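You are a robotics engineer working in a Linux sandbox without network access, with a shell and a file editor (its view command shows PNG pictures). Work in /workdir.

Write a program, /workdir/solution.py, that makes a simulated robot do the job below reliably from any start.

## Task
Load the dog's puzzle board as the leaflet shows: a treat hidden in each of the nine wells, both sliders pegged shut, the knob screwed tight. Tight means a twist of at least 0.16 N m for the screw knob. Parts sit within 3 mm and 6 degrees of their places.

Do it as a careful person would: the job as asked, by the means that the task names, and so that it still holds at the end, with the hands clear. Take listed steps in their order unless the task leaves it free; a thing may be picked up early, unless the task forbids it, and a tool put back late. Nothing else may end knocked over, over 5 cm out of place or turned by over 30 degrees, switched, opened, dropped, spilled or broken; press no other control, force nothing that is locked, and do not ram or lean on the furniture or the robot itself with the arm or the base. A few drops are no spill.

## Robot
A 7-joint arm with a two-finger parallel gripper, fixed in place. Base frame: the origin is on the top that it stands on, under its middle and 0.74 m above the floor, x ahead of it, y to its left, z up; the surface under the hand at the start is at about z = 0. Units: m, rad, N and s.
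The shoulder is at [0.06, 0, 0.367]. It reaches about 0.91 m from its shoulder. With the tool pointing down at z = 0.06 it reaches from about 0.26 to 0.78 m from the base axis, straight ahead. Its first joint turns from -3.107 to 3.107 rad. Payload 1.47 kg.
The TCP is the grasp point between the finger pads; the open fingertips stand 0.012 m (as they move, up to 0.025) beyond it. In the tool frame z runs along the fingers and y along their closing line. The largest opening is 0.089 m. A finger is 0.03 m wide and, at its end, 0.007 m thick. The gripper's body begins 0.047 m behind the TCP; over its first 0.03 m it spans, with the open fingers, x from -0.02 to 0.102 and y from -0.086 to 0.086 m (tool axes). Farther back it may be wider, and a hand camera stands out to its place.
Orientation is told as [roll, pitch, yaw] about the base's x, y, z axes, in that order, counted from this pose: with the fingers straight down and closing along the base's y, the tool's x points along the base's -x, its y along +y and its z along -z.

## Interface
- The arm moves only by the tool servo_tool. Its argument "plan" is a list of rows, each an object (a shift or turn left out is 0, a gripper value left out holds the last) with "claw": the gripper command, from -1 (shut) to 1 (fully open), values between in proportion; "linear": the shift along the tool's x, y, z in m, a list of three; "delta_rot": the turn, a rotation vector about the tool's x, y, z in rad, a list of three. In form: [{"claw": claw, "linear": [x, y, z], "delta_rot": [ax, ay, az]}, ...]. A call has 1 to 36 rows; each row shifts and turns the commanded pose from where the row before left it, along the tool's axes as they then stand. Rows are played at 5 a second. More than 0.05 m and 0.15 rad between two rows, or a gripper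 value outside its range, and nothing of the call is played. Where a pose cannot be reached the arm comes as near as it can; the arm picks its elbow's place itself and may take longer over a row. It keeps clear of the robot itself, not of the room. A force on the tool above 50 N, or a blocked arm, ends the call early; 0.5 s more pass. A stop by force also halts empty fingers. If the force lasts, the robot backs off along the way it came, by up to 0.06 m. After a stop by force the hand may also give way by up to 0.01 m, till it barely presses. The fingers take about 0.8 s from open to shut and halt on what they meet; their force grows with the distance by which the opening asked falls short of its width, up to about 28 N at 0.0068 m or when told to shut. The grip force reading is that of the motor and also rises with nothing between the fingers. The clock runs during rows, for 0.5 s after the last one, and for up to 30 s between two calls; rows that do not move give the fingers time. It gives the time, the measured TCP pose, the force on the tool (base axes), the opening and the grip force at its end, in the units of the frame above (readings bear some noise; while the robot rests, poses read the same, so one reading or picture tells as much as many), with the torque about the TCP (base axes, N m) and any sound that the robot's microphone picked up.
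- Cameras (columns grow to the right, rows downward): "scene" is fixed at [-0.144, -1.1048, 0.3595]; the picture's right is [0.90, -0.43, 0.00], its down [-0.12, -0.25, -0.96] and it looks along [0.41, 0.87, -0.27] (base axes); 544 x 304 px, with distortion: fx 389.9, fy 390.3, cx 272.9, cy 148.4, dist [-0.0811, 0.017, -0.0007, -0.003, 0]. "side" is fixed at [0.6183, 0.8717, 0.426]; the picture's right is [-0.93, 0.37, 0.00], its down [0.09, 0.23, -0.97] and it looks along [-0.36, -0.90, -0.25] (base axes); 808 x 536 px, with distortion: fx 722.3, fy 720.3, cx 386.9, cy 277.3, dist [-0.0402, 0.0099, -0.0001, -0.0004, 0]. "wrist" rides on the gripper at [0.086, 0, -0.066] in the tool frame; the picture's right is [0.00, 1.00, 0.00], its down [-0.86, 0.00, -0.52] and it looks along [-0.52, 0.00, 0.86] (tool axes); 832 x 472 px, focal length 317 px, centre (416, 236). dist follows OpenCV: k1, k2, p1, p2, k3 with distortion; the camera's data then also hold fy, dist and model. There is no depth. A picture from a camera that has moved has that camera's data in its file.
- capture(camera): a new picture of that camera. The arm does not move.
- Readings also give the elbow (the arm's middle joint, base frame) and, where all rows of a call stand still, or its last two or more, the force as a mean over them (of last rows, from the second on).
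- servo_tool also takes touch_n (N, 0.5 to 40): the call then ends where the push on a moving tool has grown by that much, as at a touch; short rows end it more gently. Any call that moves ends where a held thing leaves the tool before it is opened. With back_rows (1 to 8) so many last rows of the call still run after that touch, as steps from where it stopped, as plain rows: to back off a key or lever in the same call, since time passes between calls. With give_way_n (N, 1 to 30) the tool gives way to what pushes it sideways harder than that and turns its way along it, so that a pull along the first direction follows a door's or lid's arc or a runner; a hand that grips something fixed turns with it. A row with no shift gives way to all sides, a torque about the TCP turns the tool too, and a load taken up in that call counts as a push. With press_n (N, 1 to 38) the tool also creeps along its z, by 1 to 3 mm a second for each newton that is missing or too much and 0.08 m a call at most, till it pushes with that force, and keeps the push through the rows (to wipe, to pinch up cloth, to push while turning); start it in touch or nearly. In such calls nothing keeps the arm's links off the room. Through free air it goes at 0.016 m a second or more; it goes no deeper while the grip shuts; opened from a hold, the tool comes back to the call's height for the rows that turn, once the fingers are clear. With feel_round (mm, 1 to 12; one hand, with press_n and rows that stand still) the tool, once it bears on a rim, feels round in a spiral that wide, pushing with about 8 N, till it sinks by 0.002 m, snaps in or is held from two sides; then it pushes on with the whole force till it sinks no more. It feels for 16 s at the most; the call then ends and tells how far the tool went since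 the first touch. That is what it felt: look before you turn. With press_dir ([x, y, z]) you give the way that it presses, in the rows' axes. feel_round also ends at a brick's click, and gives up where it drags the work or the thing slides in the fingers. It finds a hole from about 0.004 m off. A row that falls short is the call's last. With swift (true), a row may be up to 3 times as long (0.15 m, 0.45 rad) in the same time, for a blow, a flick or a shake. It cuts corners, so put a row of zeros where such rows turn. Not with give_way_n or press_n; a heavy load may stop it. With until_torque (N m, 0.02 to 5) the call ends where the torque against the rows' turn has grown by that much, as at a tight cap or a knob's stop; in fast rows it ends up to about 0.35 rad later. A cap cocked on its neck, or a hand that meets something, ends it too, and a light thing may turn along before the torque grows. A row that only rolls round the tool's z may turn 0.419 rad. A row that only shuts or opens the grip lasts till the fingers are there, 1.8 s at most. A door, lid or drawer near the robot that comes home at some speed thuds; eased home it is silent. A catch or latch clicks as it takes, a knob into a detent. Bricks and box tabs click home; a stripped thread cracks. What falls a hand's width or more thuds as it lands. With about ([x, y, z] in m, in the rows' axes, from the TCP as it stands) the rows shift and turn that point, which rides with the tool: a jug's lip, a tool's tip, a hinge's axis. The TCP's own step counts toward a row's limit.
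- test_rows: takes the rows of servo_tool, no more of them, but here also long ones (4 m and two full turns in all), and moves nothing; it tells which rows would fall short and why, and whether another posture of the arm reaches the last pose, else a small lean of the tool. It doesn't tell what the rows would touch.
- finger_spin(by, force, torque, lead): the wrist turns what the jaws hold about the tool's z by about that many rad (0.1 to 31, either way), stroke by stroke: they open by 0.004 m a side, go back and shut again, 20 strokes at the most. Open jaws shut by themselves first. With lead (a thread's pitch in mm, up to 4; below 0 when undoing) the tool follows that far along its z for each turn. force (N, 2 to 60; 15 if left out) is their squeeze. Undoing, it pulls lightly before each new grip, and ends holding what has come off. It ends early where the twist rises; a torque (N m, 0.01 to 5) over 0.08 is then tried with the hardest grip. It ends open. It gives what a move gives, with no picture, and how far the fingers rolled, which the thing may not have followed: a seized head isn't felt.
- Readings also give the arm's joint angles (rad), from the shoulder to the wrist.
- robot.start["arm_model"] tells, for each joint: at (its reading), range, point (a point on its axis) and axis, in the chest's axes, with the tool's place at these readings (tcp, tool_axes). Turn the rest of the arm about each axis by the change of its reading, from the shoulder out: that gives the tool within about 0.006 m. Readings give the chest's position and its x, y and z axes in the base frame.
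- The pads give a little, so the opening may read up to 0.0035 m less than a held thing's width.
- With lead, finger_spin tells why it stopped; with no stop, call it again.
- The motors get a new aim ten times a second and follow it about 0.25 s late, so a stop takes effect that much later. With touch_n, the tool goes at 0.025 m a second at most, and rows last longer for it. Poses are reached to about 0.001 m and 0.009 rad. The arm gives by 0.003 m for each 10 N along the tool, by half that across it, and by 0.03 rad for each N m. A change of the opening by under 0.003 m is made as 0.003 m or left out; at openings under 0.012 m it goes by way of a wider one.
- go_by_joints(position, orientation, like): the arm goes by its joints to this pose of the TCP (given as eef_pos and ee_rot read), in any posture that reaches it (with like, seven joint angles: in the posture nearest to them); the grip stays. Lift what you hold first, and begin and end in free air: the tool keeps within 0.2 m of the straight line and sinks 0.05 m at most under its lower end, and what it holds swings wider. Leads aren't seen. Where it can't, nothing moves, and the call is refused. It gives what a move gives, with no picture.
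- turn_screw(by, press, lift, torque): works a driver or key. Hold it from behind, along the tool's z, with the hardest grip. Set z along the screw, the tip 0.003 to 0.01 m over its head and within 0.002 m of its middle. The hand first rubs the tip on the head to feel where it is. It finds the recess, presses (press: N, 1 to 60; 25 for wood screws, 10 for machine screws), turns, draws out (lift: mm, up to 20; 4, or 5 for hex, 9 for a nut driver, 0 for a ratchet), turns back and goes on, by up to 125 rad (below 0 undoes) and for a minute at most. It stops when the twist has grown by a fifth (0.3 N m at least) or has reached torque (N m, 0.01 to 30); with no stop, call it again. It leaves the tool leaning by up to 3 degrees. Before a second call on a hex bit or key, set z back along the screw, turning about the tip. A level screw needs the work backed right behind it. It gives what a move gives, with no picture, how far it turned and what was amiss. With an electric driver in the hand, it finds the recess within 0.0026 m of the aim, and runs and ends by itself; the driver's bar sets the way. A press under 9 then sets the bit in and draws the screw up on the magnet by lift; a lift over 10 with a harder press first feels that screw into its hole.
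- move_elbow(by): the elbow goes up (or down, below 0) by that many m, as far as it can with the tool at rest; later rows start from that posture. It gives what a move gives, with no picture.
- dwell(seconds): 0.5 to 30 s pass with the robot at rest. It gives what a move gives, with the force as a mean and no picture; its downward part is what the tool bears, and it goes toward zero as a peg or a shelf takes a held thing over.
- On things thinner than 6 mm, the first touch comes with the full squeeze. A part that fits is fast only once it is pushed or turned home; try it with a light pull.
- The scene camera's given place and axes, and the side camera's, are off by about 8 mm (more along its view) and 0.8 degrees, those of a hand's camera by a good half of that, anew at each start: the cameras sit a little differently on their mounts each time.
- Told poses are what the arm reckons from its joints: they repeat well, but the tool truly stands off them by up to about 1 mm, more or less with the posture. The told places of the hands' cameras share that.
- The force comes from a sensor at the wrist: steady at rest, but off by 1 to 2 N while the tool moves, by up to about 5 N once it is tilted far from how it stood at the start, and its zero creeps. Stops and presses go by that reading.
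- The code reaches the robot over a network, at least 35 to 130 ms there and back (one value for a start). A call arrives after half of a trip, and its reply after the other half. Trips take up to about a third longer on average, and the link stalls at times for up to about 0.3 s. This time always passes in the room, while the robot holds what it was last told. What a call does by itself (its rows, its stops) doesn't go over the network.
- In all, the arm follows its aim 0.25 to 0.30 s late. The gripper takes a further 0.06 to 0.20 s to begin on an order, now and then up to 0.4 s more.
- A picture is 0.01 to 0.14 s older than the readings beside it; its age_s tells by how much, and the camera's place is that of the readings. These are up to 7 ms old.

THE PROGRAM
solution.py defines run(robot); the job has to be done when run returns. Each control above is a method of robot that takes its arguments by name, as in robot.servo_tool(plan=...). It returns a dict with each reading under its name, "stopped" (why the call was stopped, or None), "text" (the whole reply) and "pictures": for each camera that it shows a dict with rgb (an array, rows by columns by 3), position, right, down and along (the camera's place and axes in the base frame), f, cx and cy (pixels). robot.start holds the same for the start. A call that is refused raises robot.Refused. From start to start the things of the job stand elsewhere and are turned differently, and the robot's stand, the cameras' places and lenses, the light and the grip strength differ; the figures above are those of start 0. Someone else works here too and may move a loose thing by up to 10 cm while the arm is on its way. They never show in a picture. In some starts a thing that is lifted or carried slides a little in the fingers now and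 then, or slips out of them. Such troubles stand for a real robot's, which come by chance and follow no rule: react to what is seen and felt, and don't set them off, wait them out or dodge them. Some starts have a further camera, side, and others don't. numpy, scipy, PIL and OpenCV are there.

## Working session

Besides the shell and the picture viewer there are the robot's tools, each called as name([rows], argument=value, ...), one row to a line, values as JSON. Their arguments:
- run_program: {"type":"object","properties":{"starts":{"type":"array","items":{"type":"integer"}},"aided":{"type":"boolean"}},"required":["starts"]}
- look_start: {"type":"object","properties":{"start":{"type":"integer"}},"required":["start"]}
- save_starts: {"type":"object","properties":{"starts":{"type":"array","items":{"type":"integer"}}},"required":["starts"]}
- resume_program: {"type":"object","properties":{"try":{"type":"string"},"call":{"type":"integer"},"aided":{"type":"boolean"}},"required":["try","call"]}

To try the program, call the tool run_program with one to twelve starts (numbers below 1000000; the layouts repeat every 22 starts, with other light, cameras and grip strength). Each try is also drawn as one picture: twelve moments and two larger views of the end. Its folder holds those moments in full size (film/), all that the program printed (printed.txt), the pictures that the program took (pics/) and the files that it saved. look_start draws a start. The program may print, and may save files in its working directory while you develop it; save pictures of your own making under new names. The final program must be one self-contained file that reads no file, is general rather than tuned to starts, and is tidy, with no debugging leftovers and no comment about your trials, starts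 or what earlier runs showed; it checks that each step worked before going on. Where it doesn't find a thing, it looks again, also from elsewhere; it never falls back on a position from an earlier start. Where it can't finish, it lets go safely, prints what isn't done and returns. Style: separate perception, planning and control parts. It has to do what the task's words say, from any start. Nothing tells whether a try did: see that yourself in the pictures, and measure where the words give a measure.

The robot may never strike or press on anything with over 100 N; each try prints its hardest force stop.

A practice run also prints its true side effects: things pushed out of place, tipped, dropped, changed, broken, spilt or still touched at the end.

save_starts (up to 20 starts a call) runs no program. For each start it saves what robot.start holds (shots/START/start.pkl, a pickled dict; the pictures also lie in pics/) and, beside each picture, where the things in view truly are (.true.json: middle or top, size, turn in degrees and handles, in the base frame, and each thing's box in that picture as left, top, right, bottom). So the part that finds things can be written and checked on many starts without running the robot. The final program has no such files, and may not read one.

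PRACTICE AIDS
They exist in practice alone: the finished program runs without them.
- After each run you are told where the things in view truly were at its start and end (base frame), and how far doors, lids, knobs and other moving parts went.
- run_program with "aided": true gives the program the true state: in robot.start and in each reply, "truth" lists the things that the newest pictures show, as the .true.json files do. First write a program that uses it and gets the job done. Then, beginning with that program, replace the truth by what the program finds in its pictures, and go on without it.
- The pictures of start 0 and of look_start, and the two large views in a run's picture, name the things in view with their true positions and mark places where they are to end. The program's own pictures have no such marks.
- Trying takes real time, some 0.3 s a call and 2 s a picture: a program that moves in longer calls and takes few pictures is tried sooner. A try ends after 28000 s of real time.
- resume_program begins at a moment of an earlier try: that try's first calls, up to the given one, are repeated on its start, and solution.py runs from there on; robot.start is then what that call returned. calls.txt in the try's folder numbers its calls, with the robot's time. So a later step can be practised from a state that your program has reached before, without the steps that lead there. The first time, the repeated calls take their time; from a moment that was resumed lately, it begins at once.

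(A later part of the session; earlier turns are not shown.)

```bash
cd /workdir && sed -n 1,400p src/i_job.py
```

```text
# =============================================================================
# Control: moving and looking with the scene in mind
# =============================================================================

HIGH = 0.40


@dataclass(eq=False)
class Load:
    """The part in the hand, its pose in the tool's frame, the jaws' opening on it and the failures with it."""
    kind: Kind
    held: np.ndarray
    opening: float
    misses: int = 0
    bumped: bool = False


class Mover:
    """Gets the hand about without touching anything, and keeps the scene up to date."""

    def __init__(self, robot):
        self.arm = Arm(robot)
        self.scene = Scene()
        self.load = self.lost = None
        self.vain_searches, self.stuck = 0, False

    def balls(self, opening=None):
        balls = [hand_balls(self.arm.opening)] + ([] if opening is None else [hand_balls(opening)])
        return np.vstack(balls + ([load_balls(self.load.kind, self.load.held)] if self.load else []))

    def room_at(self, poses):
        return clearances(np.array(poses), self.balls(), self.scene.obstacles()).min()

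    def travel(self, goal, opening=None):
        """Goes to a pose by a clear way. Tells whether there was one."""
        arm, obstacles = self.arm, self.scene.obstacles()
        limit = max(TOO_AWKWARD, arm.joints.awkwardness(arm.posture, obstacles) + 0.5)
        way = self.best_way(goal, opening, limit)
        if way is None:
            return False
        while way:
            self.ease_posture(way[:LOOKAHEAD])
            _, length, cost = arm.joints.leg(arm.posture, way, obstacles)
            if cost > limit:
                raise Setback("the arm can't go on from this posture")
            self.go_along(way[:length], opening)
            way = way[length:]
        self.ease_posture()
        return True

    def best_way(self, goal, opening, limit):
        """The first clear way on which the arm stands easily, else a more awkward one within the limit, or None."""
        arm, obstacles, others = self.arm, self.scene.obstacles(), []
        for way in itertools.islice(routes(arm.tool, goal, self.balls(opening), obstacles), 0, 20, 2):
            cost = arm.joints.rehearse(arm.posture, way, obstacles)
            if cost < 0.6 and arm.can_follow(way):
                return way
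            if 0.6 <= cost < limit:
                others.append((cost + 0.1 * len(others), way))
        return next((way for _, way in sorted(others, key=lambda other: other[0]) if arm.can_follow(way)), None)

    def go_along(self, poses, opening):
        """Follows poses through free air; an arm that is stopped on the way goes back along it."""
        arm, passed = self.arm, [self.arm.tool] + poses
        arrived, reason = arm.follow(poses, opening), arm.stopped
        self.check_load()
        if not arrived:
            reached = int(np.argmin([np.abs(pose - arm.tool).sum() for pose in passed]))
            arm.follow(passed[:max(reached, 1)][::-1])
            self.check_load()
            self.stuck = True
            raise Setback(f"the arm stopped on its way ({reason})")

    def ease_posture(self, ahead=()):
        """Swings the elbow to where it suits the tool's pose and those ahead, if the hand has room to sway a little."""
        arm, room = self.arm, self.room_at([self.arm.tool])
        if room > 0.006:
            arm.swing_elbow(arm.joints.best_swing(arm.posture, ahead, self.scene.obstacles()), min(room / 2, 0.012))
            self.check_load()

    def check_load(self):
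        if self.load and (self.arm.opening < self.load.opening - 0.006 or "left the tool" in (self.arm.stopped or "")):
            kind, self.load = self.load.kind, None
            self.lose(kind, apply(self.arm.tool, (0, 0, 0.02)))
            raise Setback(f"the {kind.name} slipped out of the fingers")

    def lose(self, kind, place):
        """Notes a part that lies in an unknown way about there, to be looked for before anything else."""
        self.scene.last_seen[kind] = place * (1, 1, 0)
        self.lost = kind

    def stand_off(self):
        """Goes high up, and there takes the arm's easiest posture."""
        arm, self.stuck = self.arm, False
        radius, azimuth = polar(arm.tool[:3, 3])
        goals = [hand_pose(from_polar(np.clip(radius, 0.36, 0.42), azimuth + more, 0.34), azimuth + more, 0.2)
                 for more in (0, 0.3, -0.3, 0.6, -0.6)]
        goals = [goal for goal in goals if self.room_at([goal]) > 0.08]
        goal = next(filter(self.travel, goals), None)
        if goal is None and goals:
            goal = goals[0]
            rise = straight(arm.tool, raised(arm.tool, max(0.0, 0.3 - arm.tool[2, 3])))
            if self.room_at(rise) > 0:
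                arm.follow(rise, touch_n=8)
        if goal is not None and self.room_at(straight(arm.tool, goal)) > 0.06:
            arm.change_posture(goal)
            self.check_load()

    def observe(self):
        """Takes a picture and learns from it. Gives the picture and the board as that has it."""
        view = self.arm.look()
        self.check_load()
        if not view.calibrated:
            return view, find_board(view, self.scene.board)
        hidden = np.zeros(view.shape, bool)
        if self.load:
            held = fit_held(view, self.load.kind, self.load.held, self.load.bumped)
            self.load.held = self.load.held if held is None else held
            hidden = view.silhouette(self.load.kind.at(view.tool @ self.load.held), 6)
        board = self.scene.track_board(view, hidden)
        self.scene.notice(view, hidden)
        return view, board

    def look_at(self, target, distance, swivelled=None, lean=None):
        """Observes a place, if that can be done, with the hand about so swivelled and leaning."""
        def wish(pose):
            turning = 0.3 * abs(swivel(pose) - swivel(self.arm.tool)) if swivelled is None else 3 * abs(swivel(pose) - swivelled)
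            return turning + (0 if lean is None else 6 * abs(hand_angles(pose)[1] - lean))

        opening = None if self.load else FULL_OPENING
        for pose in viewpoints(np.asarray(target, float), distance, self.balls(opening), self.scene.obstacles(), wish)[:4]:
            if self.travel(pose, opening):
                return self.observe()
        return None, None

    def search_board(self):
        """Looks down from high up, first at the start and then from farther along the table."""
        arm = self.arm
        radius, azimuth = polar(arm.tool[:3, 3])
        radius = np.clip(radius, 0.44, 0.48)
        arm.line(raised(arm.tool, max(0.0, HIGH - arm.tool[2, 3])), opening=FULL_OPENING)
        arm.change_posture(hand_pose(from_polar(radius, azimuth, HIGH), azimuth, 0.3))
        views, left = [], [azimuth + 0.4 * k for k in (1, -1, 2, -2, 3, -3, 4, -4)]
        while True:
            views.append(arm.look())
            board = find_board(views[-1])
            if board is not None:
                return levelled(board), views
            table = find_table(views)[0]
            inward = [a for a in left if abs(a) < 2.4 and polygon_distance(from_polar(radius, a, 0)[None, :2], table) < -0.12]
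            if not inward:
                raise Setback("the board isn't in sight")
            left.remove(inward[0])
            self.travel(hand_pose(from_polar(radius, inward[0], HIGH), inward[0], 0.3))

    def overview(self):
        """High views of the board and of the table beyond both its ends."""
        spots = [apply(self.scene.board, (x, 0.06, 0)) for x in (-0.27, 0.02, 0.33)]
        spots.sort(key=lambda spot: polar(spot)[1])
        if norm(spots[0] - self.arm.tool[:3, 3]) > norm(spots[-1] - self.arm.tool[:3, 3]):
            spots.reverse()
        views = []
        for radius, azimuth in map(polar, spots):
            lean = float(np.interp(radius, (0.25, 0.55), (0.2, 0.5)))
            if self.travel(hand_pose(from_polar(np.clip(radius + 0.06, 0.44, 0.60), azimuth, HIGH), azimuth, lean)):
                views.append(self.arm.look())
        return views

    def survey(self):
        """Finds the board, the room's fixtures, the camera's calibration and the loose parts."""
        arm, scene = self.arm, self.scene
        scene.board, first = self.search_board()
        scene.map_room(first)
        seen = [(view, find_board(view, scene.board)) for view in self.overview()]
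        scene.board = next((levelled(board) for _, board in seen[::-1] if board is not None), scene.board)
        scene.map_room(first + [view for view, _ in seen])
        for swivelled, distance in ((-1.7, 0.23), (0.0, 0.20), (1.7, 0.23)):
            seen.append(self.look_at(apply(scene.board, (0, 0.03, BOARD_TOP)), distance, swivelled, 0.0))
        sightings = [(view, board) for view, board in seen if board is not None]
        if len(sightings) < 4:
            raise Setback("the board wasn't seen from enough sides")
        calibration, board, errors = calibrate(sightings)
        print('calibrated', calibration.mount[:3, 3] * 1e3, calibration.gains, errors * 1e3)  #DBG
        if errors.max() > 0.0035:
            raise Setback("the board didn't stay in one place")
        arm.calibration, scene.board = calibration, board
        for view in first:
            view.correct(calibration)
        for view in (view for view, _ in seen if view is not None):
            view.correct(calibration)
            scene.notice(view, view.fingers)
        for side in (1, -1):
            places = [t.pose[:3, 3] for t in scene.loose if side * apply(inverse(board), t.pose[:3, 3])[0] > 0]
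            if places:
                self.look_at(np.mean(places, axis=0), 0.3, lean=0.0)
        print('loose', [len(scene.parts(k)) for k in KINDS])  #DBG

    def refind_board(self):
        """Looks for a board that isn't where it was, from higher up and from several sides."""
        for distance, swivelled in ((0.3, None), (0.38, 0.0), (0.38, 1.2), (0.38, -1.2)):
            if self.look_at(self.scene.board[:3, 3], distance, swivelled)[1] is not None:
                return
        raise Setback("the board isn't in sight")

    def search(self, kind):
        """Looks for one more part of a kind: first where one went missing, then all over the table."""
        scene = self.scene
        origin, known, tried = scene.last_seen.get(kind, scene.board[:3, 3]), list(scene.loose), []
        spots = sorted((p for p in scene.table_points(0.2, 0.0) if 0.15 < polar(p)[0] < 0.9), key=lambda p: norm(p - origin))
        for spot, swivelled in [(origin, None), (origin, 1.2), (origin, -1.2)] + [(spot, None) for spot in spots]:
            view, board = self.look_at(spot, 0.28, swivelled)
            if view is None:
                continue
            for seat in [seat for seat in SEATS if seat.kind is kind and kind is not KNOB and seat not in scene.filled]:
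                if scene.seated(view, board, seat) is not None if seat.slide else scene.shows_filled(view, board, seat):
                    scene.filled.append(seat)
                    return
            known = [thing for thing in scene.loose if thing in known or thing.kind is not kind]
            places = [thing.pose[:3, 3] for thing in scene.parts(kind) if thing not in known]
            places += sorted((place for _, place in scene.unexplained(view, kind, scene.loose)), key=lambda p: norm(p - origin))
            for place in places:
                if all(norm(place - other) > 0.025 for other in tried):
                    tried.append(place)
                    if self.examine(kind, place, known):
                        return
            if any(thing not in known for thing in scene.parts(kind)):
                return
        self.vain_searches += 1
        raise Setback(f"no {kind.name} is in sight")

    def examine(self, kind, place, known):
        """Looks at a place from several sides to learn how the part there lies. Tells whether one does."""
        scene, sights, masks = self.scene, [], []
        start = np.copysign(1.4, swivel(self.arm.tool))
        for distance, swivelled in itertools.product((0.19, 0.26), (start, 0.0, -start)):
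            view, _ = self.look_at(place, distance, swivelled, -0.1)
            found = [] if view is None else [p for p in scene.unexplained(view, kind, known) if norm(p[1] - place) < 0.04]
            if found:
                masks.append(min(found, key=lambda patch: norm(patch[1] - place))[0])
                sights.append((view, (scene.explained(view, known) | other_colours(view, kind)) & ~masks[-1]))
            elif view is not None and not masks and distance > 0.2:
                return False
            if len(sights) == 3:
                break
        if len(sights) < 2 or np.ptp([view.eye for view, _ in sights], axis=0).max() < 0.05:
            return False
        pose = fit_stray(kind, sights, masks, [TABLE, CarvedBoard(scene.board)])
        if pose is None:
            return False
        scene.loose = [t for t in scene.loose if t in known or gap(t.pose, pose) > 0.04]
        stands = tilt_of(pose) == 0 and pose[2, 3] < 0.002 + TRAY_FLOOR * (kind is TREAT)
        scene.loose.append(Thing(kind, pose, sights[-1][0], stray=not stands))
        return True

    def views_of(self, seat):
        """Pictures of a seat, each with the board as it has it: one from here, then more from other sides."""
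        yield self.observe()
        for swivelled, lean in ((0.0, 0.3), (1.3, 0.1), (-1.3, 0.1), (0.0, -0.3)):
            yield self.look_at(apply(self.scene.board, (seat.x, seat.y, BOARD_TOP)), 0.2, swivelled, lean)

    def confirm(self, seat):
        return any(self.scene.shows_filled(view, board, seat) for view, board in self.views_of(seat))


# =============================================================================
# Control: taking and putting
# =============================================================================

TWIST = 0.22  # N m: a margin over the 0.16 that counts as tight
STROKES = 60  # at most; 24 whole ones take the knob down its thread


class Handler(Mover):
    def hover(self, grips):
        """Brings the open hand over the first of these grips that the arm gets to. Gives that grip, or None."""
        return next((grip for grip in grips[:6] if self.travel(grip.tool(HOVER), grip.width + JAW_PLAY)), None)

    def take(self, grips):
        """Takes a loose thing by one of these grips. Tells whether there was a way to one."""
        grip = self.hover(grips)
        if grip is None:
            return False
        thing = grip.thing
        self.sight(thing)
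        if not grip.has_room(self.scene.obstacles(thing, carved=True)):
            raise Setback(f"something is in the way at the {thing.kind.name}")
        self.close_on(grip)
        if thing.stray and not self.ease_out(grip):
            self.back_off(grip, f"the {thing.kind.name} doesn't come free")
        self.scene.loose.remove(thing)
        self.arm.line(shift(*(grip.back * HOVER)) @ self.arm.tool, 0.02)
        self.check_load()
        return True

    def sight(self, thing):
        """Measures the thing under the hand anew."""
        expected, name = thing.pose, thing.kind.name
        view, _ = self.observe()
        if thing.seen_in is not view:
            for swivelled, lean in ((0.8, 0.3), (-0.8, -0.2)):
                view, _ = self.look_at(expected[:3, 3], 0.2, swivelled, lean)
                if thing.seen_in is view or thing not in self.scene.loose:
                    break
            thing.misses += 1
            if thing in self.scene.loose and thing.seen_in is not view:
                self.scene.forget(thing)
            raise Setback(f"the {name} wasn't seen where it had been")
        print('  take', thing.pose[:3, 3], 'off', round(gap(expected, thing.pose) * 1e3, 1), round(np.degrees(norm(rotvec(inverse(expected) @ thing.pose)))), 'swivel/lean', round(swivel(view.tool), 2), round(hand_angles(view.tool)[1], 2), self.arm.reply['joint angles'])  #DBG
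        if gap(expected, thing.pose) > 0.006 or norm(rotvec(inverse(expected) @ thing.pose)) > 0.2:
            raise Setback(f"the {name} lies otherwise than it seemed")

    def close_on(self, grip):
        """Comes down on a thing from above its grip and shuts the jaws on it."""
        arm, kind = self.arm, grip.thing.kind
        arm.line(grip.tool(kind.height - kind.tips + 0.008), 0.02)
        arm.line(grip.tool(), 0.003, touch_n=6)
        if (arm.tool - grip.tool())[:3, 3] @ grip.back > 0.003:
            self.back_off(grip, f"the fingers met something at the {kind.name}")
        arm.jaws(0.0)
        offset = (inverse(arm.tool) @ grip.tool())[:3, 3]
        print('  gripped', arm.opening, arm.reply['grip_force'], offset * 1e3)  #DBG
        if not -0.0055 < arm.opening - grip.width < 0.002:
            self.back_off(grip, f"the jaws didn't close on the {kind.name}")
        self.load = Load(kind, shift(offset[0], 0, offset[2]) @ inverse(squared(kind, grip.pose)), arm.opening)

    def ease_out(self, grip):
        """Draws a gripped thing gently out of where it lies. Tells whether it came; if not, it is back there."""
        start = self.arm.tool
        if self.arm.line(shift(*(grip.back * 0.012)) @ start, 0.003, touch_n=8):
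            return True
        self.arm.line(start, 0.003, touch_n=8)
        return False

    def back_off(self, grip, reason):
        self.load = None
        grip.thing.misses += 1
        self.arm.jaws(grip.width + JAW_PLAY)
        self.arm.line(shift(*(grip.back * HOVER)) @ self.arm.tool, 0.02)
        raise Setback(reason)

    def let_go(self, back=UP):
        arm = self.arm
        opening, self.load = self.load.opening + 0.010, None
        arm.jaws(opening)
        arm.line(shift(*(unit(back + 0.3 * UP) * (HOVER + 0.005))) @ arm.tool, 0.02)

    def set_down(self):
        """Sets the load down on a free spot of the table, as upright as the grip allows."""
        arm, scene, load = self.arm, self.scene, self.load
        tool, points = standing_pose(load.kind, load.held), scene.bare_points(0.075)
        places = resting_places(points, tool, arm.tool, self.balls(), scene.obstacles()) if len(points) else []
        place = next((place for place in places[:6] if self.travel(raised(place, 0.03))), None)
        if place is None:
            raise Setback(f"no way to set the {load.kind.name} down")
        self.observe()
        arm.line(raised(place, 0.012), 0.02)
        arm.line(raised(place, -0.008), 0.002, touch_n=3)
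        self.check_load()
        pose = arm.tool @ load.held
        print('  set down', pose[:3, 3], round(np.degrees(tilt_of(pose))), 'lean', hand_angles(arm.tool)[1], (arm.tool - place)[2, 3] * 1e3)  #DBG
        self.let_go(-arm.tool[:3, 2])
        if tilt_of(pose) < 0.1:
            scene.loose.append(Thing(load.kind, levelled(pose)))
        else:
            self.lose(load.kind, pose[:3, 3])

    def aim_at(self, seat, load):
        """Hovers over the seat and measures the board and the load. Gives the part's pose over the seat, at z = 0."""
        scene, board, refound = self.scene, self.scene.board, False
        height = shift(z=max(seat.rim, RAIL_TOP) + 0.014)
        for _ in range(5):
            yaw = best_turn(seat, board, load.held, load.opening, scene.obstacles())
            if yaw is None or not self.travel(board @ seat.entry(0) @ turn(z=yaw) @ height @ inverse(load.held)):
                raise Setback(f"no way to the place of the {seat.name}")
            view, board = self.observe()
            if board is None and not refound:
                self.refind_board()
                board, refound = scene.board, True
                continue
            board = scene.board if board is None else board
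            print('  aim', board[:3, 3], round(np.degrees(yaw_of(board)), 2), 'swivel', round(swivel(view.tool), 2), self.arm.reply['joint angles'])  #DBG
            entry = board @ seat.entry(0) @ turn(z=yaw)
            error = inverse(entry @ height) @ view.tool @ load.held
            if norm(error[:3, 3]) < 0.007 and norm(rotvec(error)) < 0.06:
                return board, entry
        raise Setback(f"the {seat.name} won't come over its place")

    def put(self, seat):
        """Brings the load into its seat and lets go of it there."""
        arm, load = self.arm, self.load
        board, entry = self.aim_at(seat, load)
        if seat.kind is TREAT:
            grip = inverse(board @ seat.entry(0)) @ entry @ inverse(load.held)
            goal = entry @ shift(z=release_height(seat, board, grip, load.opening)) @ inverse(load.held)
            arm.settle(raised(goal, 0.006))
            arm.line(goal, 0.003, touch_n=4)
            self.check_load()
            print('  down', (arm.tool - goal)[:3, 3] * 1e3, bool(arm.stopped))  #DBG
```

```bash
cd /workdir && sed -n 400,700p src/i_job.py
```

```text
            print('  down', (arm.tool - goal)[:3, 3] * 1e3, bool(arm.stopped))  #DBG
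            if arm.tool[2, 3] > goal[2, 3] + 0.003:
                self.withdraw("the treat met the rim of its well")
        else:
            self.insert(seat, entry)
        if seat.slide:
            self.slide_shut(seat, board)
        if seat.kind is KNOB:
            self.start_thread()
        self.let_go()

    def withdraw(self, reason):
        self.arm.line(raised(self.arm.tool, 0.035), 0.004, touch_n=15)
        self.check_load()
        raise Setback(reason)

    def insert(self, seat, entry):
        """Lowers the load to the bottom of its seat; where it meets the rim, looks at it and tries a little aside."""
        arm, load, aimed = self.arm, self.load, self.load.held
        bottom = seat.floor + (THREAD_LENGTH if seat.kind is KNOB else 0.0)
        for probe in probes(seat, 0.0011 * load.misses):
            over, goal = (entry @ probe @ shift(z=z) @ inverse(load.held) for z in (seat.rim + 0.005, bottom))
            arm.settle(over)
            if self.push_home(goal, seat.rim - bottom):
                return
            load.bumped = True
            if not arm.line(raised(arm.tool, over[2, 3] + 0.003 - arm.tool[2, 3]), 0.002, touch_n=12):
                break
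            self.observe()
            if norm(rotvec(inverse(aimed) @ load.held)) > 0.06:
                break
        self.withdraw(f"the {seat.name} didn't go in")

    def push_home(self, goal, depth):
        """Goes down to the goal, so far under a rim. A part that is past the rim and rubs is pushed on harder.

        One that stops firmly a little early, well past the rim, hangs lower in the fingers than it seemed and is home.
        """
        arm, aim = self.arm, goal
        for step, force in ((0.002, 6), (0.001, 9), (0.001, 11), (0.001, 11), (0.001, 11)):
            arm.line(raised(aim, -0.001), step, touch_n=force)
            self.check_load()
            print('  down', (arm.tool - goal)[:3, 3] * 1e3, bool(arm.stopped), arm.force)  #DBG
            left = arm.tool[2, 3] - goal[2, 3]
            if left < 0.0016 or force > 6 and left > depth - 0.003:
                break
            aim = raised(arm.tool, -left)
        return left < np.clip(depth - 0.0045, 0.0016, 0.005)

    def slide_shut(self, seat, board):
        """Runs a slider along its channel, just off the floor, to its place under the rails."""
        arm, along = self.arm, board[:3, 1]

        def left():
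            return (board @ seat.home() - arm.tool @ self.load.held)[:3, 3] @ along

        floor = arm.tool[2, 3]
        for lift in (0.0006, 0.0006, 0.0, 0.001, -0.001, 0.0):
            begin = raised(arm.tool, floor + lift - arm.tool[2, 3])
            arm.follow(straight(begin, shift(*(along * left())) @ begin, 0.004), touch_n=8)
            self.check_load()
            print('  slide', round(left() * 1e3, 1), arm.force, bool(arm.stopped))  #DBG
            if abs(left()) < (0.002 if arm.stopped else 0.001):
                return
        arm.line(shift(*(along * (left() + seat.slide))) @ arm.tool, 0.004, touch_n=12)
        self.withdraw("the slider didn't run shut")

    def start_thread(self):
        """Turns the knob under a light press until a light pull shows that its thread has caught."""
        arm = self.arm
        first = arm.tool
        for press in (0.0007, 0.0012, 0.0017):
            arm.twist(stroke(first, press), TWIST)
            self.check_load()
            seated = arm.tool
            arm.line(raised(seated, 0.004), 0.0005, touch_n=4)
            print('  thread', (seated - first)[:3, 3] * 1e3, (arm.tool - seated)[:3, 3] * 1e3, arm.stopped and arm.stopped[:70])  #DBG
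            if arm.stopped and arm.tool[2, 3] < seated[2, 3] + 0.0025:
                arm.follow([seated])
                return
            arm.line(raised(first, 0.002), 0.002)
            arm.line(first, 0.001, touch_n=5)
        self.withdraw("the knob's thread didn't catch")

    def screw_down(self):
        """Turns the knob stroke by stroke until it bears the twist. Tells whether it does; None if it isn't there."""
        arm, width = self.arm, KNOB.widths[0]
        grip = raised(grip_pose(KNOB, 0.0) @ shift(z=-tip_reach(width)), 0.001)
        _, entry = self.aim_at(KNOB_SEAT, Load(KNOB, inverse(grip), width))
        start = entry @ shift(z=KNOB_SEAT.floor) @ grip
        arm.jaws(width + JAW_PLAY)
        arm.line(raised(start, 0.018), 0.01)
        tight = None
        if arm.line(start, 0.003, touch_n=6):
            tight = self.make_strokes(start, width)
        arm.line(raised(arm.tool, HOVER), 0.02)
        return tight

    def make_strokes(self, start, width):
        """The knob is tight once it has stopped one stroke and, in a new grip, a slow turn right at its beginning.

        Strokes that a sideways force stops show that the hand is off the knob's axis; a few of them end the attempt.
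        """
        arm, posture, resisted, hindered = self.arm, self.arm.posture, False, 0
        for _ in range(STROKES):
            arm.hop(start, posture)
            arm.settle(start)
            arm.jaws(0.0)
            if abs(arm.opening - width) > 0.004:
                arm.jaws(width + JAW_PLAY)
                return None
            gripped = arm.tool
            poses = [gripped @ turn(z=0.01 * k) for k in range(1, 16)] if resisted else stroke(gripped, 0.0003)
            again, resisted = resisted, arm.twist(poses, TWIST)
            print('  stroke', (gripped - start)[:3, 3] * 1e3, (arm.tool - start)[:3, 3] * 1e3, round(rotvec(inverse(gripped) @ arm.tool)[2], 3), arm.force, arm.reply['wrist_torque'], arm.reply['joint angles'], arm.stopped and arm.stopped[:50])  #DBG
            hindered += bool(arm.stopped) and not resisted
            arm.jaws(width + JAW_PLAY)
            if resisted and again:
                return True
            if hindered > 2:
                break
        return False


# =============================================================================
# The job
# =============================================================================

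ATTEMPTS = 16  # for each step
VAIN_SEARCHES = 3  # of the whole table, in all


class Job(Handler):
    def __init__(self, robot):
        super().__init__(robot)
        self.shut, self.trims, self.tight = [], Counter(), False
        self.misplaced = None  # after the last look: the locked parts that aren't in their places

    def grips(self, kind, plan):
        """The grips that plan finds on the loose things of a kind; things and grips that have failed come later."""
        found = []
        for thing in self.scene.parts(kind):
            grips = plan(thing)
            first = thing.misses % max(len(grips), 1)
            found += (grips[first:] + grips[:first])[:4]
        return sorted(found, key=lambda g: g.cost + 2 * g.thing.misses + 3 * (g.thing.sightings < 2) - 10 * g.thing.stray)

    def fetch(self, seat):
        """Takes a part for a seat. One that can't go there in one grip is set down on the table instead."""
        scene, kind = self.scene, seat.kind
        strays = [thing for thing in scene.parts(kind) if thing.stray]

        def direct(thing):
            usable = tilt_of(thing.pose) < 0.1 and (thing.stray or not strays)
            return grips_for(thing, seat, scene.board, scene.obstacles(thing)) if usable else []

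        def by_table(thing):
            return regrips_for(thing, scene.obstacles(thing, carved=True)) if thing.stray or not strays else []

        if not self.take(self.grips(kind, direct)):
            if not self.take(self.grips(kind, by_table)):
                self.make_way(min(strays or scene.parts(kind), key=lambda thing: thing.misses))
            self.set_down()

    def make_way(self, thing):
        """For a thing that no grip gets at: first takes a new look at it, the next time takes a neighbour away."""
        scene = self.scene
        thing.misses += 1
        neighbours = sorted((t for t in scene.loose if t is not thing and gap(t.pose, thing.pose) < 0.11),
                            key=lambda t: gap(t.pose, thing.pose))
        for other in neighbours[:3] if thing.misses % 2 == 0 else ():
            if self.take(regrips_for(other, scene.obstacles(other, carved=True))):
                return
        self.stand_off()
        self.look_at(thing.pose[:3, 3], 0.24)
        raise Setback(f"no way to a {thing.kind.name}")

    def fill(self, seat):
        """One attempt to fill a seat, or a step toward that."""
        scene = self.scene
        if self.load and (self.load.misses > 1 or self.load.kind is not seat.kind):
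            self.set_down()
        if self.lost or not (self.load or scene.parts(seat.kind)):
            kind, self.lost = self.lost or seat.kind, None
            return self.search(kind)
        if not self.load:
            self.fetch(seat)
        if not self.load:
            return
        self.load.misses += 1
        self.put(seat)
        scene.filled.append(seat)
        if seat is not KNOB_SEAT and not seat.slide:
            self.check(seat)

    def trim(self, seat):
        """Sees whether a slider is right at its place; one that has stayed short is run on by its handle."""
        scene = self.scene
        sightings = ((board, scene.seated(view, board, seat)) for view, board in self.views_of(seat))
        board, pose = next((sighting for sighting in sightings if sighting[1] is not None), (None, None))
        allowed = min(0.0015 + 0.0005 * self.trims[seat], 0.0025)
        if pose is not None and abs((inverse(board @ seat.home()) @ pose)[1, 3]) < allowed:
            return self.shut.append(seat)
        self.strike_off(seat)
        grip = None if pose is None else self.hover(grips_for(Thing(SLIDER, pose), seat, board, scene.obstacles()))
        if grip is None:
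            raise Setback("the slider isn't in its place")
        self.trims[seat] += 1
        self.close_on(grip)
        self.slide_shut(seat, board)
        self.let_go()
        scene.filled.append(seat)
        self.lost = None

    def tighten(self):
        tight = self.screw_down()
        if tight is None:
            self.strike_off(KNOB_SEAT)
        if not tight:
            raise Setback("the knob didn't get tight")
        self.check(KNOB_SEAT)
        self.tight = True

    def check(self, seat):
        if not self.confirm(seat):
            self.strike_off(seat)
            raise Setback(f"the {seat.name} isn't in its place")

    def strike_off(self, seat):
        self.scene.filled.remove(seat)
        self.lose(seat.kind, apply(self.scene.board, (seat.x, seat.y, 0)))

    def inspect(self):
        """Looks the loaded board over. A cover or a peg that isn't in its place is struck off, to be put in anew."""
        scene = self.scene
        doubtful = [seat for seat in scene.filled if seat.kind is not TREAT]
        for swivelled in (0.0, 1.5):
            if doubtful:
                view, board = self.look_at(scene.board[:3, 3] + BOARD_TOP * UP, 0.24, swivelled)
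                doubtful = [seat for seat in doubtful if not scene.shows_filled(view, board, seat)]
        for seat in doubtful:
            if seat.kind in (CUP, BLOCK, PEG):
                self.check(seat)
        self.misplaced = [seat for seat in doubtful if seat.kind not in (CUP, BLOCK, PEG) and not self.confirm(seat)]

    def next_step(self):
        """The next step in the leaflet's order, as a method and its arguments."""
        if self.arm.calibration is None:
            return (self.survey,)
        for seat in SEATS:
            if seat not in self.scene.filled:
                return self.fill, seat
            if seat.slide and seat not in self.shut:
                return self.trim, seat
            if seat is KNOB_SEAT and not self.tight:
                return (self.tighten,)
        return (self.inspect,)

    def attempt(self, action, *arguments):
        try:
            action(*arguments)
        except (Setback, self.arm.robot.Refused) as setback:
            print(f"Setback: {setback}.")

    def work(self):
        attempts = Counter()
        while self.misplaced is None:
            step = self.next_step()
            attempts[step] += 1
            if attempts[step] > ATTEMPTS or self.vain_searches > VAIN_SEARCHES:
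                return
            print(step[0].__name__, *[(s.name, s.x) for s in step[1:]])  #DBG
            self.attempt(*step)
            self.attempt(self.ease_posture)
            if self.stuck or self.arm.joints.awkwardness(self.arm.posture, self.scene.obstacles()) > 3:
                self.attempt(self.stand_off)

    def clear_off(self):
        """Lets go of what is held and takes the hand away."""
        for _ in range(3):
            if self.load:
                self.attempt(self.set_down)
        self.attempt(self.stand_off)

    def undone(self):
        names = [seat.name for seat in SEATS if seat not in self.scene.filled or seat in (self.misplaced or ())]
        return names + ["tightening the knob"] * (not self.tight) + ["the last look"] * (self.misplaced is None)


def run(robot):
    job = Job(robot)
    job.work()
    job.clear_off()
    print(f"Not done: {', '.join(job.undone())}." if job.undone() else "Done: the board is loaded.")
```

```bash
cd /workdir && cat src/f_scene.py src/e_parts.py
```

```text
# =============================================================================
# Perception: what is known about the table
# =============================================================================

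class Scene:
    def __init__(self):
        self.board = self.leaflet = self.wall = self.table = None
        self.loose = []
        self.filled = []
        self.last_seen = {}  # for each kind, where one of them went missing
        self.overviews = []

    def parts(self, kind):
        return [thing for thing in self.loose if thing.kind is kind]

    def forget(self, thing):
        self.loose.remove(thing)
        self.last_seen[thing.kind] = thing.pose[:3, 3]

    def obstacles(self, but=None, carved=False):
        found = [TABLE, ROBOT_PLATE, ROBOT_FOOT, ROBOT_COLUMN]
        if self.board is not None:
            found += [CarvedBoard(self.board) if carved and body is BOARD_SLAB else body.at(self.board) for body in BOARD_BODY]
        found += [] if self.leaflet is None else [LEAFLET_BODY.at(self.leaflet)]
        found += [] if self.wall is None else [self.wall]
        found += [body.at(self.board @ seat.home()) for seat in self.filled for body in seat.kind.bodies]
        return found + [body.at(t.pose) for t in self.loose if t is not but for body in t.kind.bodies]

    def map_room(self, views):
        self.overviews = views
        self.leaflet = find_leaflet(views, self.board)
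        self.table, border = find_table(views)
        self.wall = find_wall(self.table, border, self.board)

    def table_points(self, spacing, inset):
        """A grid of points on the table, so far inside its edges."""
        grid = cuboid(np.arange(*WORK_AREA[0], spacing), np.arange(*WORK_AREA[1], spacing), (0.0,))
        return grid[polygon_distance(grid[:, :2], self.table) < -inset]

    def bare_points(self, room):
        """Points of the table with that much bare top round them."""
        points = self.table_points(0.03, room)
        discs = points[:, None] + np.vstack([ring(room, 0, 16), ring(room / 2, 0, 8)])
        bare = np.zeros(discs.shape[:2], bool)
        for view in self.overviews:
            pixels = view.project(discs)
            bare |= view.inside(pixels) & view.lookup(is_table(view), pixels)
        low = [o for o in self.obstacles() if o is not TABLE]
        return points[bare.all(1) & (np.min([o.distance(points + (0, 0, 0.01)) for o in low], axis=0) > room)]

    def fixtures(self, view):
        """The pixels that the robot and the leaflet cover."""
        hulls = [body.corners() for body in (ROBOT_PLATE, ROBOT_FOOT, ROBOT_COLUMN)]
        if self.leaflet is not None:
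            hulls.append(LEAFLET_BODY.at(self.leaflet).corners())
        return view.fingers | view.silhouette(hulls, 2)

    def covers(self, view, board, but=None):
        """The pixels that the parts on the board cover."""
        seats = [seat for seat in self.filled if seat.kind is not TREAT and seat is not but]
        return view.silhouette([hull for seat in seats for hull in seat.kind.at(board @ seat.home())], 4)

    def track_board(self, view, hidden):
        """The board as this view has it, or None; a shift of the board is taken over."""
        hidden = hidden | self.fixtures(view)
        if board_edges(view, self.board, 2, hidden).sought < 90 and is_wood(view).mean() < 0.08:
            return None
        board = find_board(view, self.board, lambda pose: hidden | self.covers(view, pose))
        if board is not None:
            self.board = levelled(board)
        return board

    def seated(self, view, board, seat):
        """The pose of the part that this view shows in a seat, or None."""
        if board is None:
            return None
        if seat.kind is TREAT:
            return board @ seat.home() if holds_treat(view, board, seat, view.fingers) else None
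        above = [s for s in self.filled if s.floor + s.kind.height > seat.floor + 0.013 and s.kind is not seat.kind]
        hulls = [hull for s in above for hull in s.kind.at(board @ s.home())]
        hulls += [rail.at(board).corners() for rail in RAILS if seat.slide]
        return find_in_seat(view, board, seat, view.fingers | view.silhouette(hulls, 2) & ~colour_of(view, seat.kind))

    def shows_filled(self, view, board, seat):
        """Whether this view shows a seat's part right in its place."""
        pose = self.seated(view, board, seat)
        if pose is None:
            return False
        error = inverse(board @ seat.home()) @ pose
        return norm(error[:2, 3]) < 0.0026 and (not seat.keyed or abs(yaw_of(error)) < 0.09)

    def floor_finder(self, view):
        """A function that tells the height of what is under a part at a pixel: the board, the tray or the table."""
        table = is_table(view)

        def floor_at(pixel, kind):
            if BOARD_SLAB.at(self.board).distance(view.on_plane(pixel, BOARD_TOP + 0.005)) < 0.006:
                return BOARD_TOP
            around = view.project(view.on_plane(pixel, 0.01) + ring(0.022, 0.0))
            return TRAY_FLOOR if kind is TREAT and view.lookup(table, around).mean() < 0.5 else 0.0

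        return floor_at

    def explained(self, view, things):
        """The pixels that the fixtures, the parts in their seats and these things account for."""
        hulls = [hull for thing in things for hull in thing.kind.at(thing.pose)]
        hulls += [apply(self.board @ seat.home(), lathe((WELL_RADIUS, 0), (WELL_RADIUS, TREAT.height)))
                  for seat in self.filled if seat.kind is TREAT]
        return self.fixtures(view) | self.covers(view, self.board) | view.silhouette(hulls, 3)

    def unexplained(self, view, kind, known):
        """The patches of a kind's colour over the table that none of the known things accounts for."""
        return [(mask, place) for mask, place in patches(view, kind, self.explained(view, known), self.floor_finder(view))
                if polygon_distance(place[None, :2], self.table) < 0.02]

    def notice(self, view, hidden):
        """Brings the things that stand on the table up to date: adds, moves and forgets them."""
        hidden = hidden | self.fixtures(view)
        for thing in [thing for thing in self.loose if thing.stray]:
            shown, coloured = coverage(view, thing.kind, thing.pose, hidden)
            if shown > 0.7 and coloured < 0.2:
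                self.forget(thing)
            elif shown > 0.3 and coloured > 0.55:
                thing.seen_in = view
            hidden = hidden | view.silhouette(thing.kind.at(thing.pose), 4)
        hidden = hidden | self.covers(view, self.board) | view.silhouette([BOARD_SLAB.at(self.board).corners()], 1)
        admit_glare(view, hidden)
        floor_at = self.floor_finder(view)
        for kind in KINDS:
            found = [pose for pose in find_parts(view, kind, hidden, floor_at) if self.plausible(view, kind, pose)]
            poses, taken = list(found), view.silhouette([hull for pose in found for hull in kind.at(pose)], 2)
            for thing in [thing for thing in self.parts(kind) if not thing.stray]:
                distances = [gap(pose, thing.pose) for pose in poses]
                if min(distances, default=1) < 0.016:
                    pose = poses.pop(int(np.argmin(distances)))
                    change = wrap(yaw_of(pose) - yaw_of(thing.pose), kind.period) if kind.period else 0.0
                    thing.pose, thing.seen_in = flat_pose(*pose[:3, 3], yaw_of(thing.pose) + change), view
                    thing.sightings += 1
                elif is_gone(view, thing, hidden, taken) or any(gap(pose, thing.pose) < 0.016 for pose in found):
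                    self.forget(thing)
            least_shown = 0.95 if kind is KNOB else 0.0
            self.loose += [Thing(kind, pose, view) for pose in poses if coverage(view, kind, pose, hidden)[0] > least_shown]
            hidden = hidden | view.silhouette([hull for t in self.parts(kind) for hull in kind.at(t.pose)], 2)

    def plausible(self, view, kind, pose):
        """Whether a find is on the table, near and not seen too flatly. The knob, dark as a shadow, needs table round it."""
        if polygon_distance(pose[None, :2, 3], self.table) > 0.02 or norm(pose[:3, 3] - view.eye) > min(0.7, 2.5 * view.eye[2]):
            return False
        if kind is KNOB:
            around = view.project(apply(pose, ring(0.03, 0.0)))
            return (view.lookup(is_table(view) & ~view.fingers, around) & view.inside(around)).mean() > 0.4
        return pose[2, 3] < BOARD_TOP and (kind is not BLOCK or bone_shown(view, pose) > -0.7)


# =============================================================================
# Perception: the loose parts
# =============================================================================

def colour_of(view, kind):
    """The pixels that have this kind's colour, with the holes in their patches filled."""
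    if kind not in view.masks:
        table = view.tinted((190, 235), (0.13, 0.42))
        hue, sat, val = ([np.median(c[table]) for c in (view.hue, view.sat, view.val)] if table.sum() > 3000
                         else (211, 0.29, np.percentile(view.val, 60)))
        if kind is BLOCK:
            mask = view.tinted((205, 240), (0.3, 1)) & ((view.sat - sat) / 0.13 + (view.hue - hue) / 8 > 1.2)
        elif kind is KNOB:
            mask = (view.sat < 0.15) & (view.val < 0.85 * val) | (view.sat < 0.4) & (view.val < 0.36 * val)
            mask &= ~view.fingers
        elif kind is TREAT:
            mask = view.tinted((5, 25), (0.3, 0.66), 50) | view.tinted((3, 25), (0.42, 0.78), 18) & (view.val <= 50)
        else:
            mask = view.tinted(*{CUP: ((-14, 9), (0.48, 1)), BAR: ((16, 29.5), (0.54, 1), 70),
                                 PEG: ((37.5, 64), (0.42, 1), 45), SLIDER: ((95, 165), (0.2, 1), 25)}[kind])
        contours, _ = cv2.findContours(grown(grown(mask, -1), 1).astype(np.uint8), cv2.RETR_EXTERNAL, cv2.CHAIN_APPROX_SIMPLE)
        view.masks[kind] = cv2.drawContours(np.zeros(view.shape, np.uint8), contours, -1, 1, cv2.FILLED) > 0
    return view.masks[kind]


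def admit_glare(view, hidden):
    """Lets pale orange and yellow count as a glaring bar or peg. The board, which looks alike, has to be hidden."""
    for kind, hues in ((BAR, (16, 44)), (PEG, (44, 70))):
        pale = view.tinted(hues, (0.22, 1), 170) & ~hidden
        view.masks[kind] = colour_of(view, kind) | grown(grown(pale, -2), 2)


def part_edges(view, kind, pose, reach, hidden):
    """Looks for the step from the part's colour to its surroundings along its outline and its bore."""
    points, normals = view.outline(kind.at(pose))
    rim = np.zeros(len(points), bool)
    if kind.bore:
        circle = apply(pose, ring(kind.bore, kind.height if pose[2, 2] > 0 else 0.0, 48))
        along = view.project(np.roll(circle, -1, 0)) - view.project(np.roll(circle, 1, 0))
        inward = unit(np.c_[along[:, 1], -along[:, 0]])
        inward *= np.sign(((view.project(circle).mean(0) - view.project(circle)) * inward).sum(1))[:, None]
        points, normals, rim = np.vstack([points, circle]), np.vstack([normals, inward]), np.r_[rim, np.ones(48, bool)]
    pixels = view.project(points)
    seen = view.inside(pixels, reach + 2) & ~view.lookup(hidden, pixels) & ~view.lookup(hidden, pixels + 2 * normals)
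    points, pixels, normals, rim = points[seen], pixels[seen], normals[seen], rim[seen]
    offsets = np.arange(-reach - 2.5, reach + 2.6, 0.5)
    colours = np.stack([view.profiles(view.smooth[..., c], pixels, normals, offsets) for c in range(3)])
    step = np.linalg.norm(colours[..., 2:-6] - colours[..., 6:-2], axis=0)
    member = view.profiles(colour_of(view, kind).astype(np.float32), pixels, normals, offsets)
    leaves = (member[:, :-8] - member[:, 8:] > 0.3) | rim[:, None]
    offset, strength = peak(step, offsets[4:-4], np.where(leaves, 1.0, 0.3 if reach <= 2 else 0.0))
    good = strength > 10
    return Edges(view, apply(inverse(pose), points[good]), (pixels + normals * offset[:, None])[good], normals[good],
                 int(seen.sum()))


def fit_part(sights, kind, pose, frame, spread, reaches):
    """A part's pose moved onto its edges, and the share of its visible outline that agrees.

    sights are (view, hidden pixels) pairs; spread tells how far the part may shift along and turn about frame's axes.
    """
    local, total = inverse(frame) @ pose, np.zeros(6)
    for reach in reaches:
        found = [part_edges(view, kind, frame @ motion(total) @ local, reach, hidden) for view, hidden in sights]
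        count = sum(len(edges.points) for edges in found)
        if count < 8:
            return pose, 0.0
        noise = max(1, reach / 2) * max(1, np.sqrt(count / 40))
        total = robust_fit(lambda x: np.concatenate([e.residuals(frame @ motion(x) @ local) for e in found]) / noise,
                           total, max(0.6, reach / 3) / noise, spread, 3)
    pose = frame @ motion(total) @ local
    return pose, sum(edges.support(pose, 1.3) for edges in found) / sum(edges.sought for edges in found)


def fit_resting(view, kind, pose, hidden):
    return fit_part([(view, hidden)], kind, pose, shift(*pose[:3, 3]), (0.02, 0.02, 1e-6, 1e-6, 1e-6, 0.3), (6, 3, 2))


def fit_held(view, kind, held, bumped):
    """A held part's pose in the tool's frame from where it was last, or None if it isn't seen there.

    It may sit firmly, have slid down the fingers or have tipped, which is likely only if it has bumped into something.
    """
    frame = view.tool @ shift(z=tip_reach(view.opening) - 0.006)
    firm = (0.001, 0.0006, 0.0004, 0.002, 0.004, 0.03), (6, 3, 2), 0.0
    slid = (0.0005, 0.0006, 0.004, 0.002, 0.004, 0.03), (14, 8, 5, 3, 2), 0.17
    tipped = (0.002, 0.0006, 0.005, 0.005, 0.1, 0.1), (20, 12, 6, 3, 2), 0.22 if bumped else 0.45
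    best, best_score = None, 0.0
    for spread, reaches, doubt in (firm, slid, tipped):
        pose, agreement = fit_part([(view, view.fingers)], kind, view.tool @ held, frame, spread, reaches)
        if agreement > 0.5 and agreement - doubt > best_score:
            best, best_score = inverse(view.tool) @ pose, agreement - doubt
            print('   held', kind.name, doubt, round(agreement, 2), (best - held)[:3, 3] * 1e3, np.degrees(rotvec(inverse(held) @ best)))  #DBG
    return best


def coverage(view, kind, pose, hidden):
    """How much of a part at this pose would be in sight, and how much of that has its colour."""
    stencil, low = view.stencil(kind.at(pose))
    shown = crop((~hidden).astype(np.uint8), low, stencil.shape[::-1]) & stencil
    coloured = grown(crop(colour_of(view, kind).astype(np.uint8), low, stencil.shape[::-1]), 1) & shown
    return shown.sum() / stencil.sum(), coloured.sum() / max(shown.sum(), 1)


def is_gone(view, thing, hidden, taken):
    """Whether a thing's place is well in sight and, but for the pixels taken by other finds, lacks its colour."""
    kind, pose = thing.kind, thing.pose
    return (view.stencil(kind.at(pose))[0].sum() > 300 and coverage(view, kind, pose, hidden)[0] > 0.7
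            and coverage(view, kind, pose, hidden | taken)[1] < 0.3)


def match_part(view, kind, evidence, pixel, floor):
    """The upright pose near a pixel whose silhouette gathers the most evidence."""
    def put(rest, pixel):
        middle = apply(rest, (0, 0, kind.height / 2))
        return shift(*(view.on_plane(pixel, floor + middle[2]) - middle)) @ rest

    def slide(rest, pixel, share):
        stencil, low = view.stencil(kind.at(put(rest, pixel)))
        size = np.array(stencil.shape[::-1])
        play = np.ceil(size * share).astype(int) + 2
        scores = cv2.matchTemplate(crop(evidence, low - play, size + 2 * play), stencil.astype(np.float32), cv2.TM_CCORR)
        pull = np.hypot(*np.meshgrid(*(np.arange(-p, p + 1) for p in play)))
        _, score, _, at = cv2.minMaxLoc(scores - 0.3 * pull)
        return score, rest, pixel + at - play

    yaws = np.arange(0, kind.period, np.pi / 20) if kind.period else [0.0]
    for share in (0.6,) + (0.2,) * 6:
        before = pixel
        _, rest, pixel = max((slide(turn(z=yaw), pixel, share) for yaw in yaws), key=lambda match: match[0])
        if norm(pixel - before) < 3:
            break
    return put(rest, slide(rest, pixel, 0.1)[2])


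def other_colours(view, kind):
    """The pixels of bright parts of other kinds, which may stand in front of one of this kind."""
    others = [colour_of(view, other) for other in (CUP, BLOCK, SLIDER, PEG) if other is not kind]
    return np.any(others, axis=0) & ~colour_of(view, kind)


def find_parts(view, kind, hidden, floor_at):
    """Poses of the upright parts of a kind in a view. floor_at(pixel, kind) gives the height of what is under one."""
    left, found = colour_of(view, kind) & ~hidden, []
    hidden = hidden | other_colours(view, kind)
    evidence = np.where(left, 1.0, np.where(hidden, -0.05, -1.0)).astype(np.float32)
    count, labels, stats, _ = cv2.connectedComponentsWithStats(left.astype(np.uint8))
    for label in 1 + np.flatnonzero(stats[1:, cv2.CC_STAT_AREA] > 30):
        patch = labels == label
        for _ in range(3):
            depth = cv2.distanceTransform(patch.astype(np.uint8), cv2.DIST_L2, 3)
            pixel = np.array(cv2.minMaxLoc(depth)[3], float)
            floor = floor_at(pixel, kind)
            area = view.stencil(kind.at(shift(*view.on_plane(pixel, floor))))[0].sum()
            if not 0.25 * area < patch.sum() < 4 * area:
                break
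            pose, agreement = fit_resting(view, kind, match_part(view, kind, evidence, pixel, floor), hidden)
            shown, coloured = coverage(view, kind, pose, hidden)
            covered = view.silhouette(kind.at(pose), 2)
            if shown > 0.55 and coloured > 0.62 and agreement > 0.6 and all(gap(pose, p) > 0.014 for p in found):
                found.append(pose)
                evidence[covered] = -0.05
            patch = grown(grown(patch & ~covered, -2), 2)
            if not patch.any():
                break
    return found


def holds_treat(view, board, seat, hidden):
    """Whether a treat is seen down in its well, with nothing of it out on the rim."""
    def within(radius, low, high):
        return view.silhouette([apply(board @ shift(seat.x, seat.y), lathe((radius, low), (radius, high)))])

    top = seat.floor + TREAT.height
    well = within(WELL_RADIUS, seat.rim, max(seat.rim, top)) & within(WELL_RADIUS, seat.floor, top)
    treat = colour_of(view, TREAT) & ~hidden
    inside, outside = (treat & well).sum(), (treat & within(0.026, seat.rim, seat.rim + 0.016) & ~grown(well, 2)).sum()
    face = within(TREAT.widths[0] / 2, top, top).sum()
    print('   well', round(inside / max(face, 1), 2), round(outside / max(face, 1), 2))  #DBG
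    return inside > 0.5 * face > 0 and outside < 0.12 * inside


def find_in_seat(view, board, seat, hidden):
    """The pose of a part that is down in its seat, a slider anywhere along its channel; None if none is seen there."""
    sunk = min(seat.rim, BOARD_TOP) - seat.floor
    hulls = [np.c_[hull[:, :2], np.maximum(hull[:, 2], min(sunk, hull[:, 2].max()))] for hull in seat.kind.hulls]
    shown, spread = replace(seat.kind, hulls=hulls), (0.003, 0.003, 1e-6, 1e-6, 1e-6, 0.1)
    view.masks[shown] = colour_of(view, seat.kind)
    starts = [board @ seat.home() @ shift(y=y) for y in np.linspace(0, seat.slide, 1 + int(abs(seat.slide) / 0.004))]
    fits = [fit_part([(view, hidden)], shown, start, start, spread, (6, 3, 2)) for start in starts]
    fits = [(pose, agreement, *coverage(view, shown, pose, hidden)) for pose, agreement in fits]
    pose, agreement, in_sight, coloured = max(fits, key=lambda fit: fit[1] + fit[3])
    print('   seat', seat.name, np.round([agreement, in_sight, coloured, np.degrees(yaw_of(inverse(starts[0]) @ pose))], 2), (inverse(starts[0]) @ pose)[:2, 3] * 1e3)  #DBG
    return pose if in_sight > 0.4 and coloured > 0.7 and agreement > max(0.5, 1.45 - coloured) else None


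# =============================================================================
# Perception: parts that lie anyhow
# =============================================================================

def patches(view, kind, hidden, floor_at):
    """The patches of a kind's colour that are of about a part's size, each with about where that part would be."""
    mask = grown(grown(colour_of(view, kind) & ~hidden, -2), 2)
    count, labels, stats, middles = cv2.connectedComponentsWithStats(mask.astype(np.uint8))
    for label in range(1, count):
        place = view.on_plane(middles[label], floor_at(middles[label], kind) + 0.01)
        area = view.stencil(kind.at(shift(*place)))[0].sum()
        if 0.25 * area < stats[label, cv2.CC_STAT_AREA] < 3.5 * area and norm(place - view.eye) < 0.7:
            yield labels == label, place


def triangulate(views, masks):
    """The point nearest to the rays through the masks' middles."""
    rays = [unit(view.on_plane(np.argwhere(mask).mean(0)[::-1], 0) - view.eye) for view, mask in zip(views, masks)]
    across = [np.eye(3) - np.outer(ray, ray) for ray in rays]
    return np.linalg.lstsq(np.vstack(across), np.concatenate([a @ view.eye for a, view in zip(across, views)]), rcond=None)[0]


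def orientations(kind):
    """Turns that come within some 15 degrees of every way in which a part may lie."""
    spins = np.arange(0, kind.period, np.pi / 8) if kind.period else [0.0]
    for tilt in np.radians(np.arange(0, 91 if kind in (TREAT, PEG, BAR, BLOCK) else 181, 22.5)):
        for heading in np.linspace(0, 2 * np.pi, 1 + int(15 * np.sin(tilt)), endpoint=False):
            for spin in spins:
                yield turn(z=heading) @ turn(y=tilt) @ turn(z=spin - heading)


def most_upright(kind, pose, views):
    """Of the poses that look alike, the one to reckon with; a round part gets its y axis level."""
    middle = shift(z=kind.height / 2)
    flips = [np.eye(4)] + [turn(x=np.pi)] * (kind in (TREAT, PEG, BAR, BLOCK))
    flips += [turn(*axis) for axis in np.pi / 2 * np.vstack([np.eye(3)[:2], -np.eye(3)[:2]])] * (kind is TREAT)
    pose = max((pose @ middle @ flip @ inverse(middle) for flip in flips),
               key=lambda p: p[2, 2] * 0.01 + (sum(bone_shown(view, p) for view in views) if kind is BLOCK else 0))
    return pose if kind.period else pose @ turn(z=np.arctan2(pose[2, 1], pose[2, 0]))


def bone_shown(view, pose):
    """Above zero where a block's top shows its white bone, below where it is plain, 0 where it faces away."""
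    shaft = apply(pose, np.linspace((-0.015, 0, BLOCK.height), (0.015, 0, BLOCK.height), 9))
    pixels = view.project(shaft)
    if unit(view.eye - shaft[4]) @ pose[:3, 2] < 0.25:
        return 0.0
    seen = view.inside(pixels) & ~view.lookup(view.fingers, pixels)
    return float((seen * np.where(view.lookup(view.sat, pixels) < 0.25, 1, -1)).mean())


def fit_stray(kind, sights, masks, ground):
    """The pose of a part that lies anyhow on these obstacles, from its patches in several views, or None."""
    views = [view for view, _ in sights]
    centre, middle = triangulate(views, masks), shift(z=-kind.height * (0.35 if kind in (SLIDER, CUP) else 0.5))
    evidence = [np.where(mask, 1.0, np.where(hidden, -0.05, -1.0)).astype(np.float32) for mask, (_, hidden) in zip(masks, sights)]

    def overlap(pose):
        stencils = [view.stencil(kind.at(pose)) for view in views]
        return sum((crop(e, low, stencil.shape[::-1]) * stencil).sum() for e, (stencil, low) in zip(evidence, stencils))

    def refine(pose):
        pose, agreement = fit_part(sights, kind, pose, shift(*centre), (0.01,) * 3 + (0.3,) * 3, (14, 10, 6, 3, 2))
        pose = most_upright(kind, pose, views)
        share = overlap(pose) / sum(mask.sum() for mask in masks)
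        return pose, agreement, share

    def score(fit):
        pose, agreement, share = fit
        clear = min(o.distance(apply(pose, kind.corners)).min() for o in ground)
        return agreement + share - 100 * max(0, -clear - 0.002) - 30 * np.clip(clear - 0.002, 0, 0.005)

    trials = sorted((shift(*centre) @ rest @ middle for rest in orientations(kind)), key=overlap, reverse=True)
    fits = [refine(pose) for pose in trials[:14]]
    if kind is KNOB:
        knurl = shift(z=KNOB.pinches[0][1])
        fits += [refine(pose @ knurl @ turn(x=np.pi) @ inverse(knurl)) for pose, _, _ in fits[:4]]
    pose, agreement, share = best = max(fits, key=score)
    print('   stray', kind.name, pose[:3, 3], 'tilt', round(np.degrees(tilt_of(pose))), np.round([agreement, share, score(best)], 2))  #DBG
    if agreement < 0.45 or share < 0.5:
        return None
    return levelled(pose, pose[2, 3]) if tilt_of(pose) < 0.06 else pose
```

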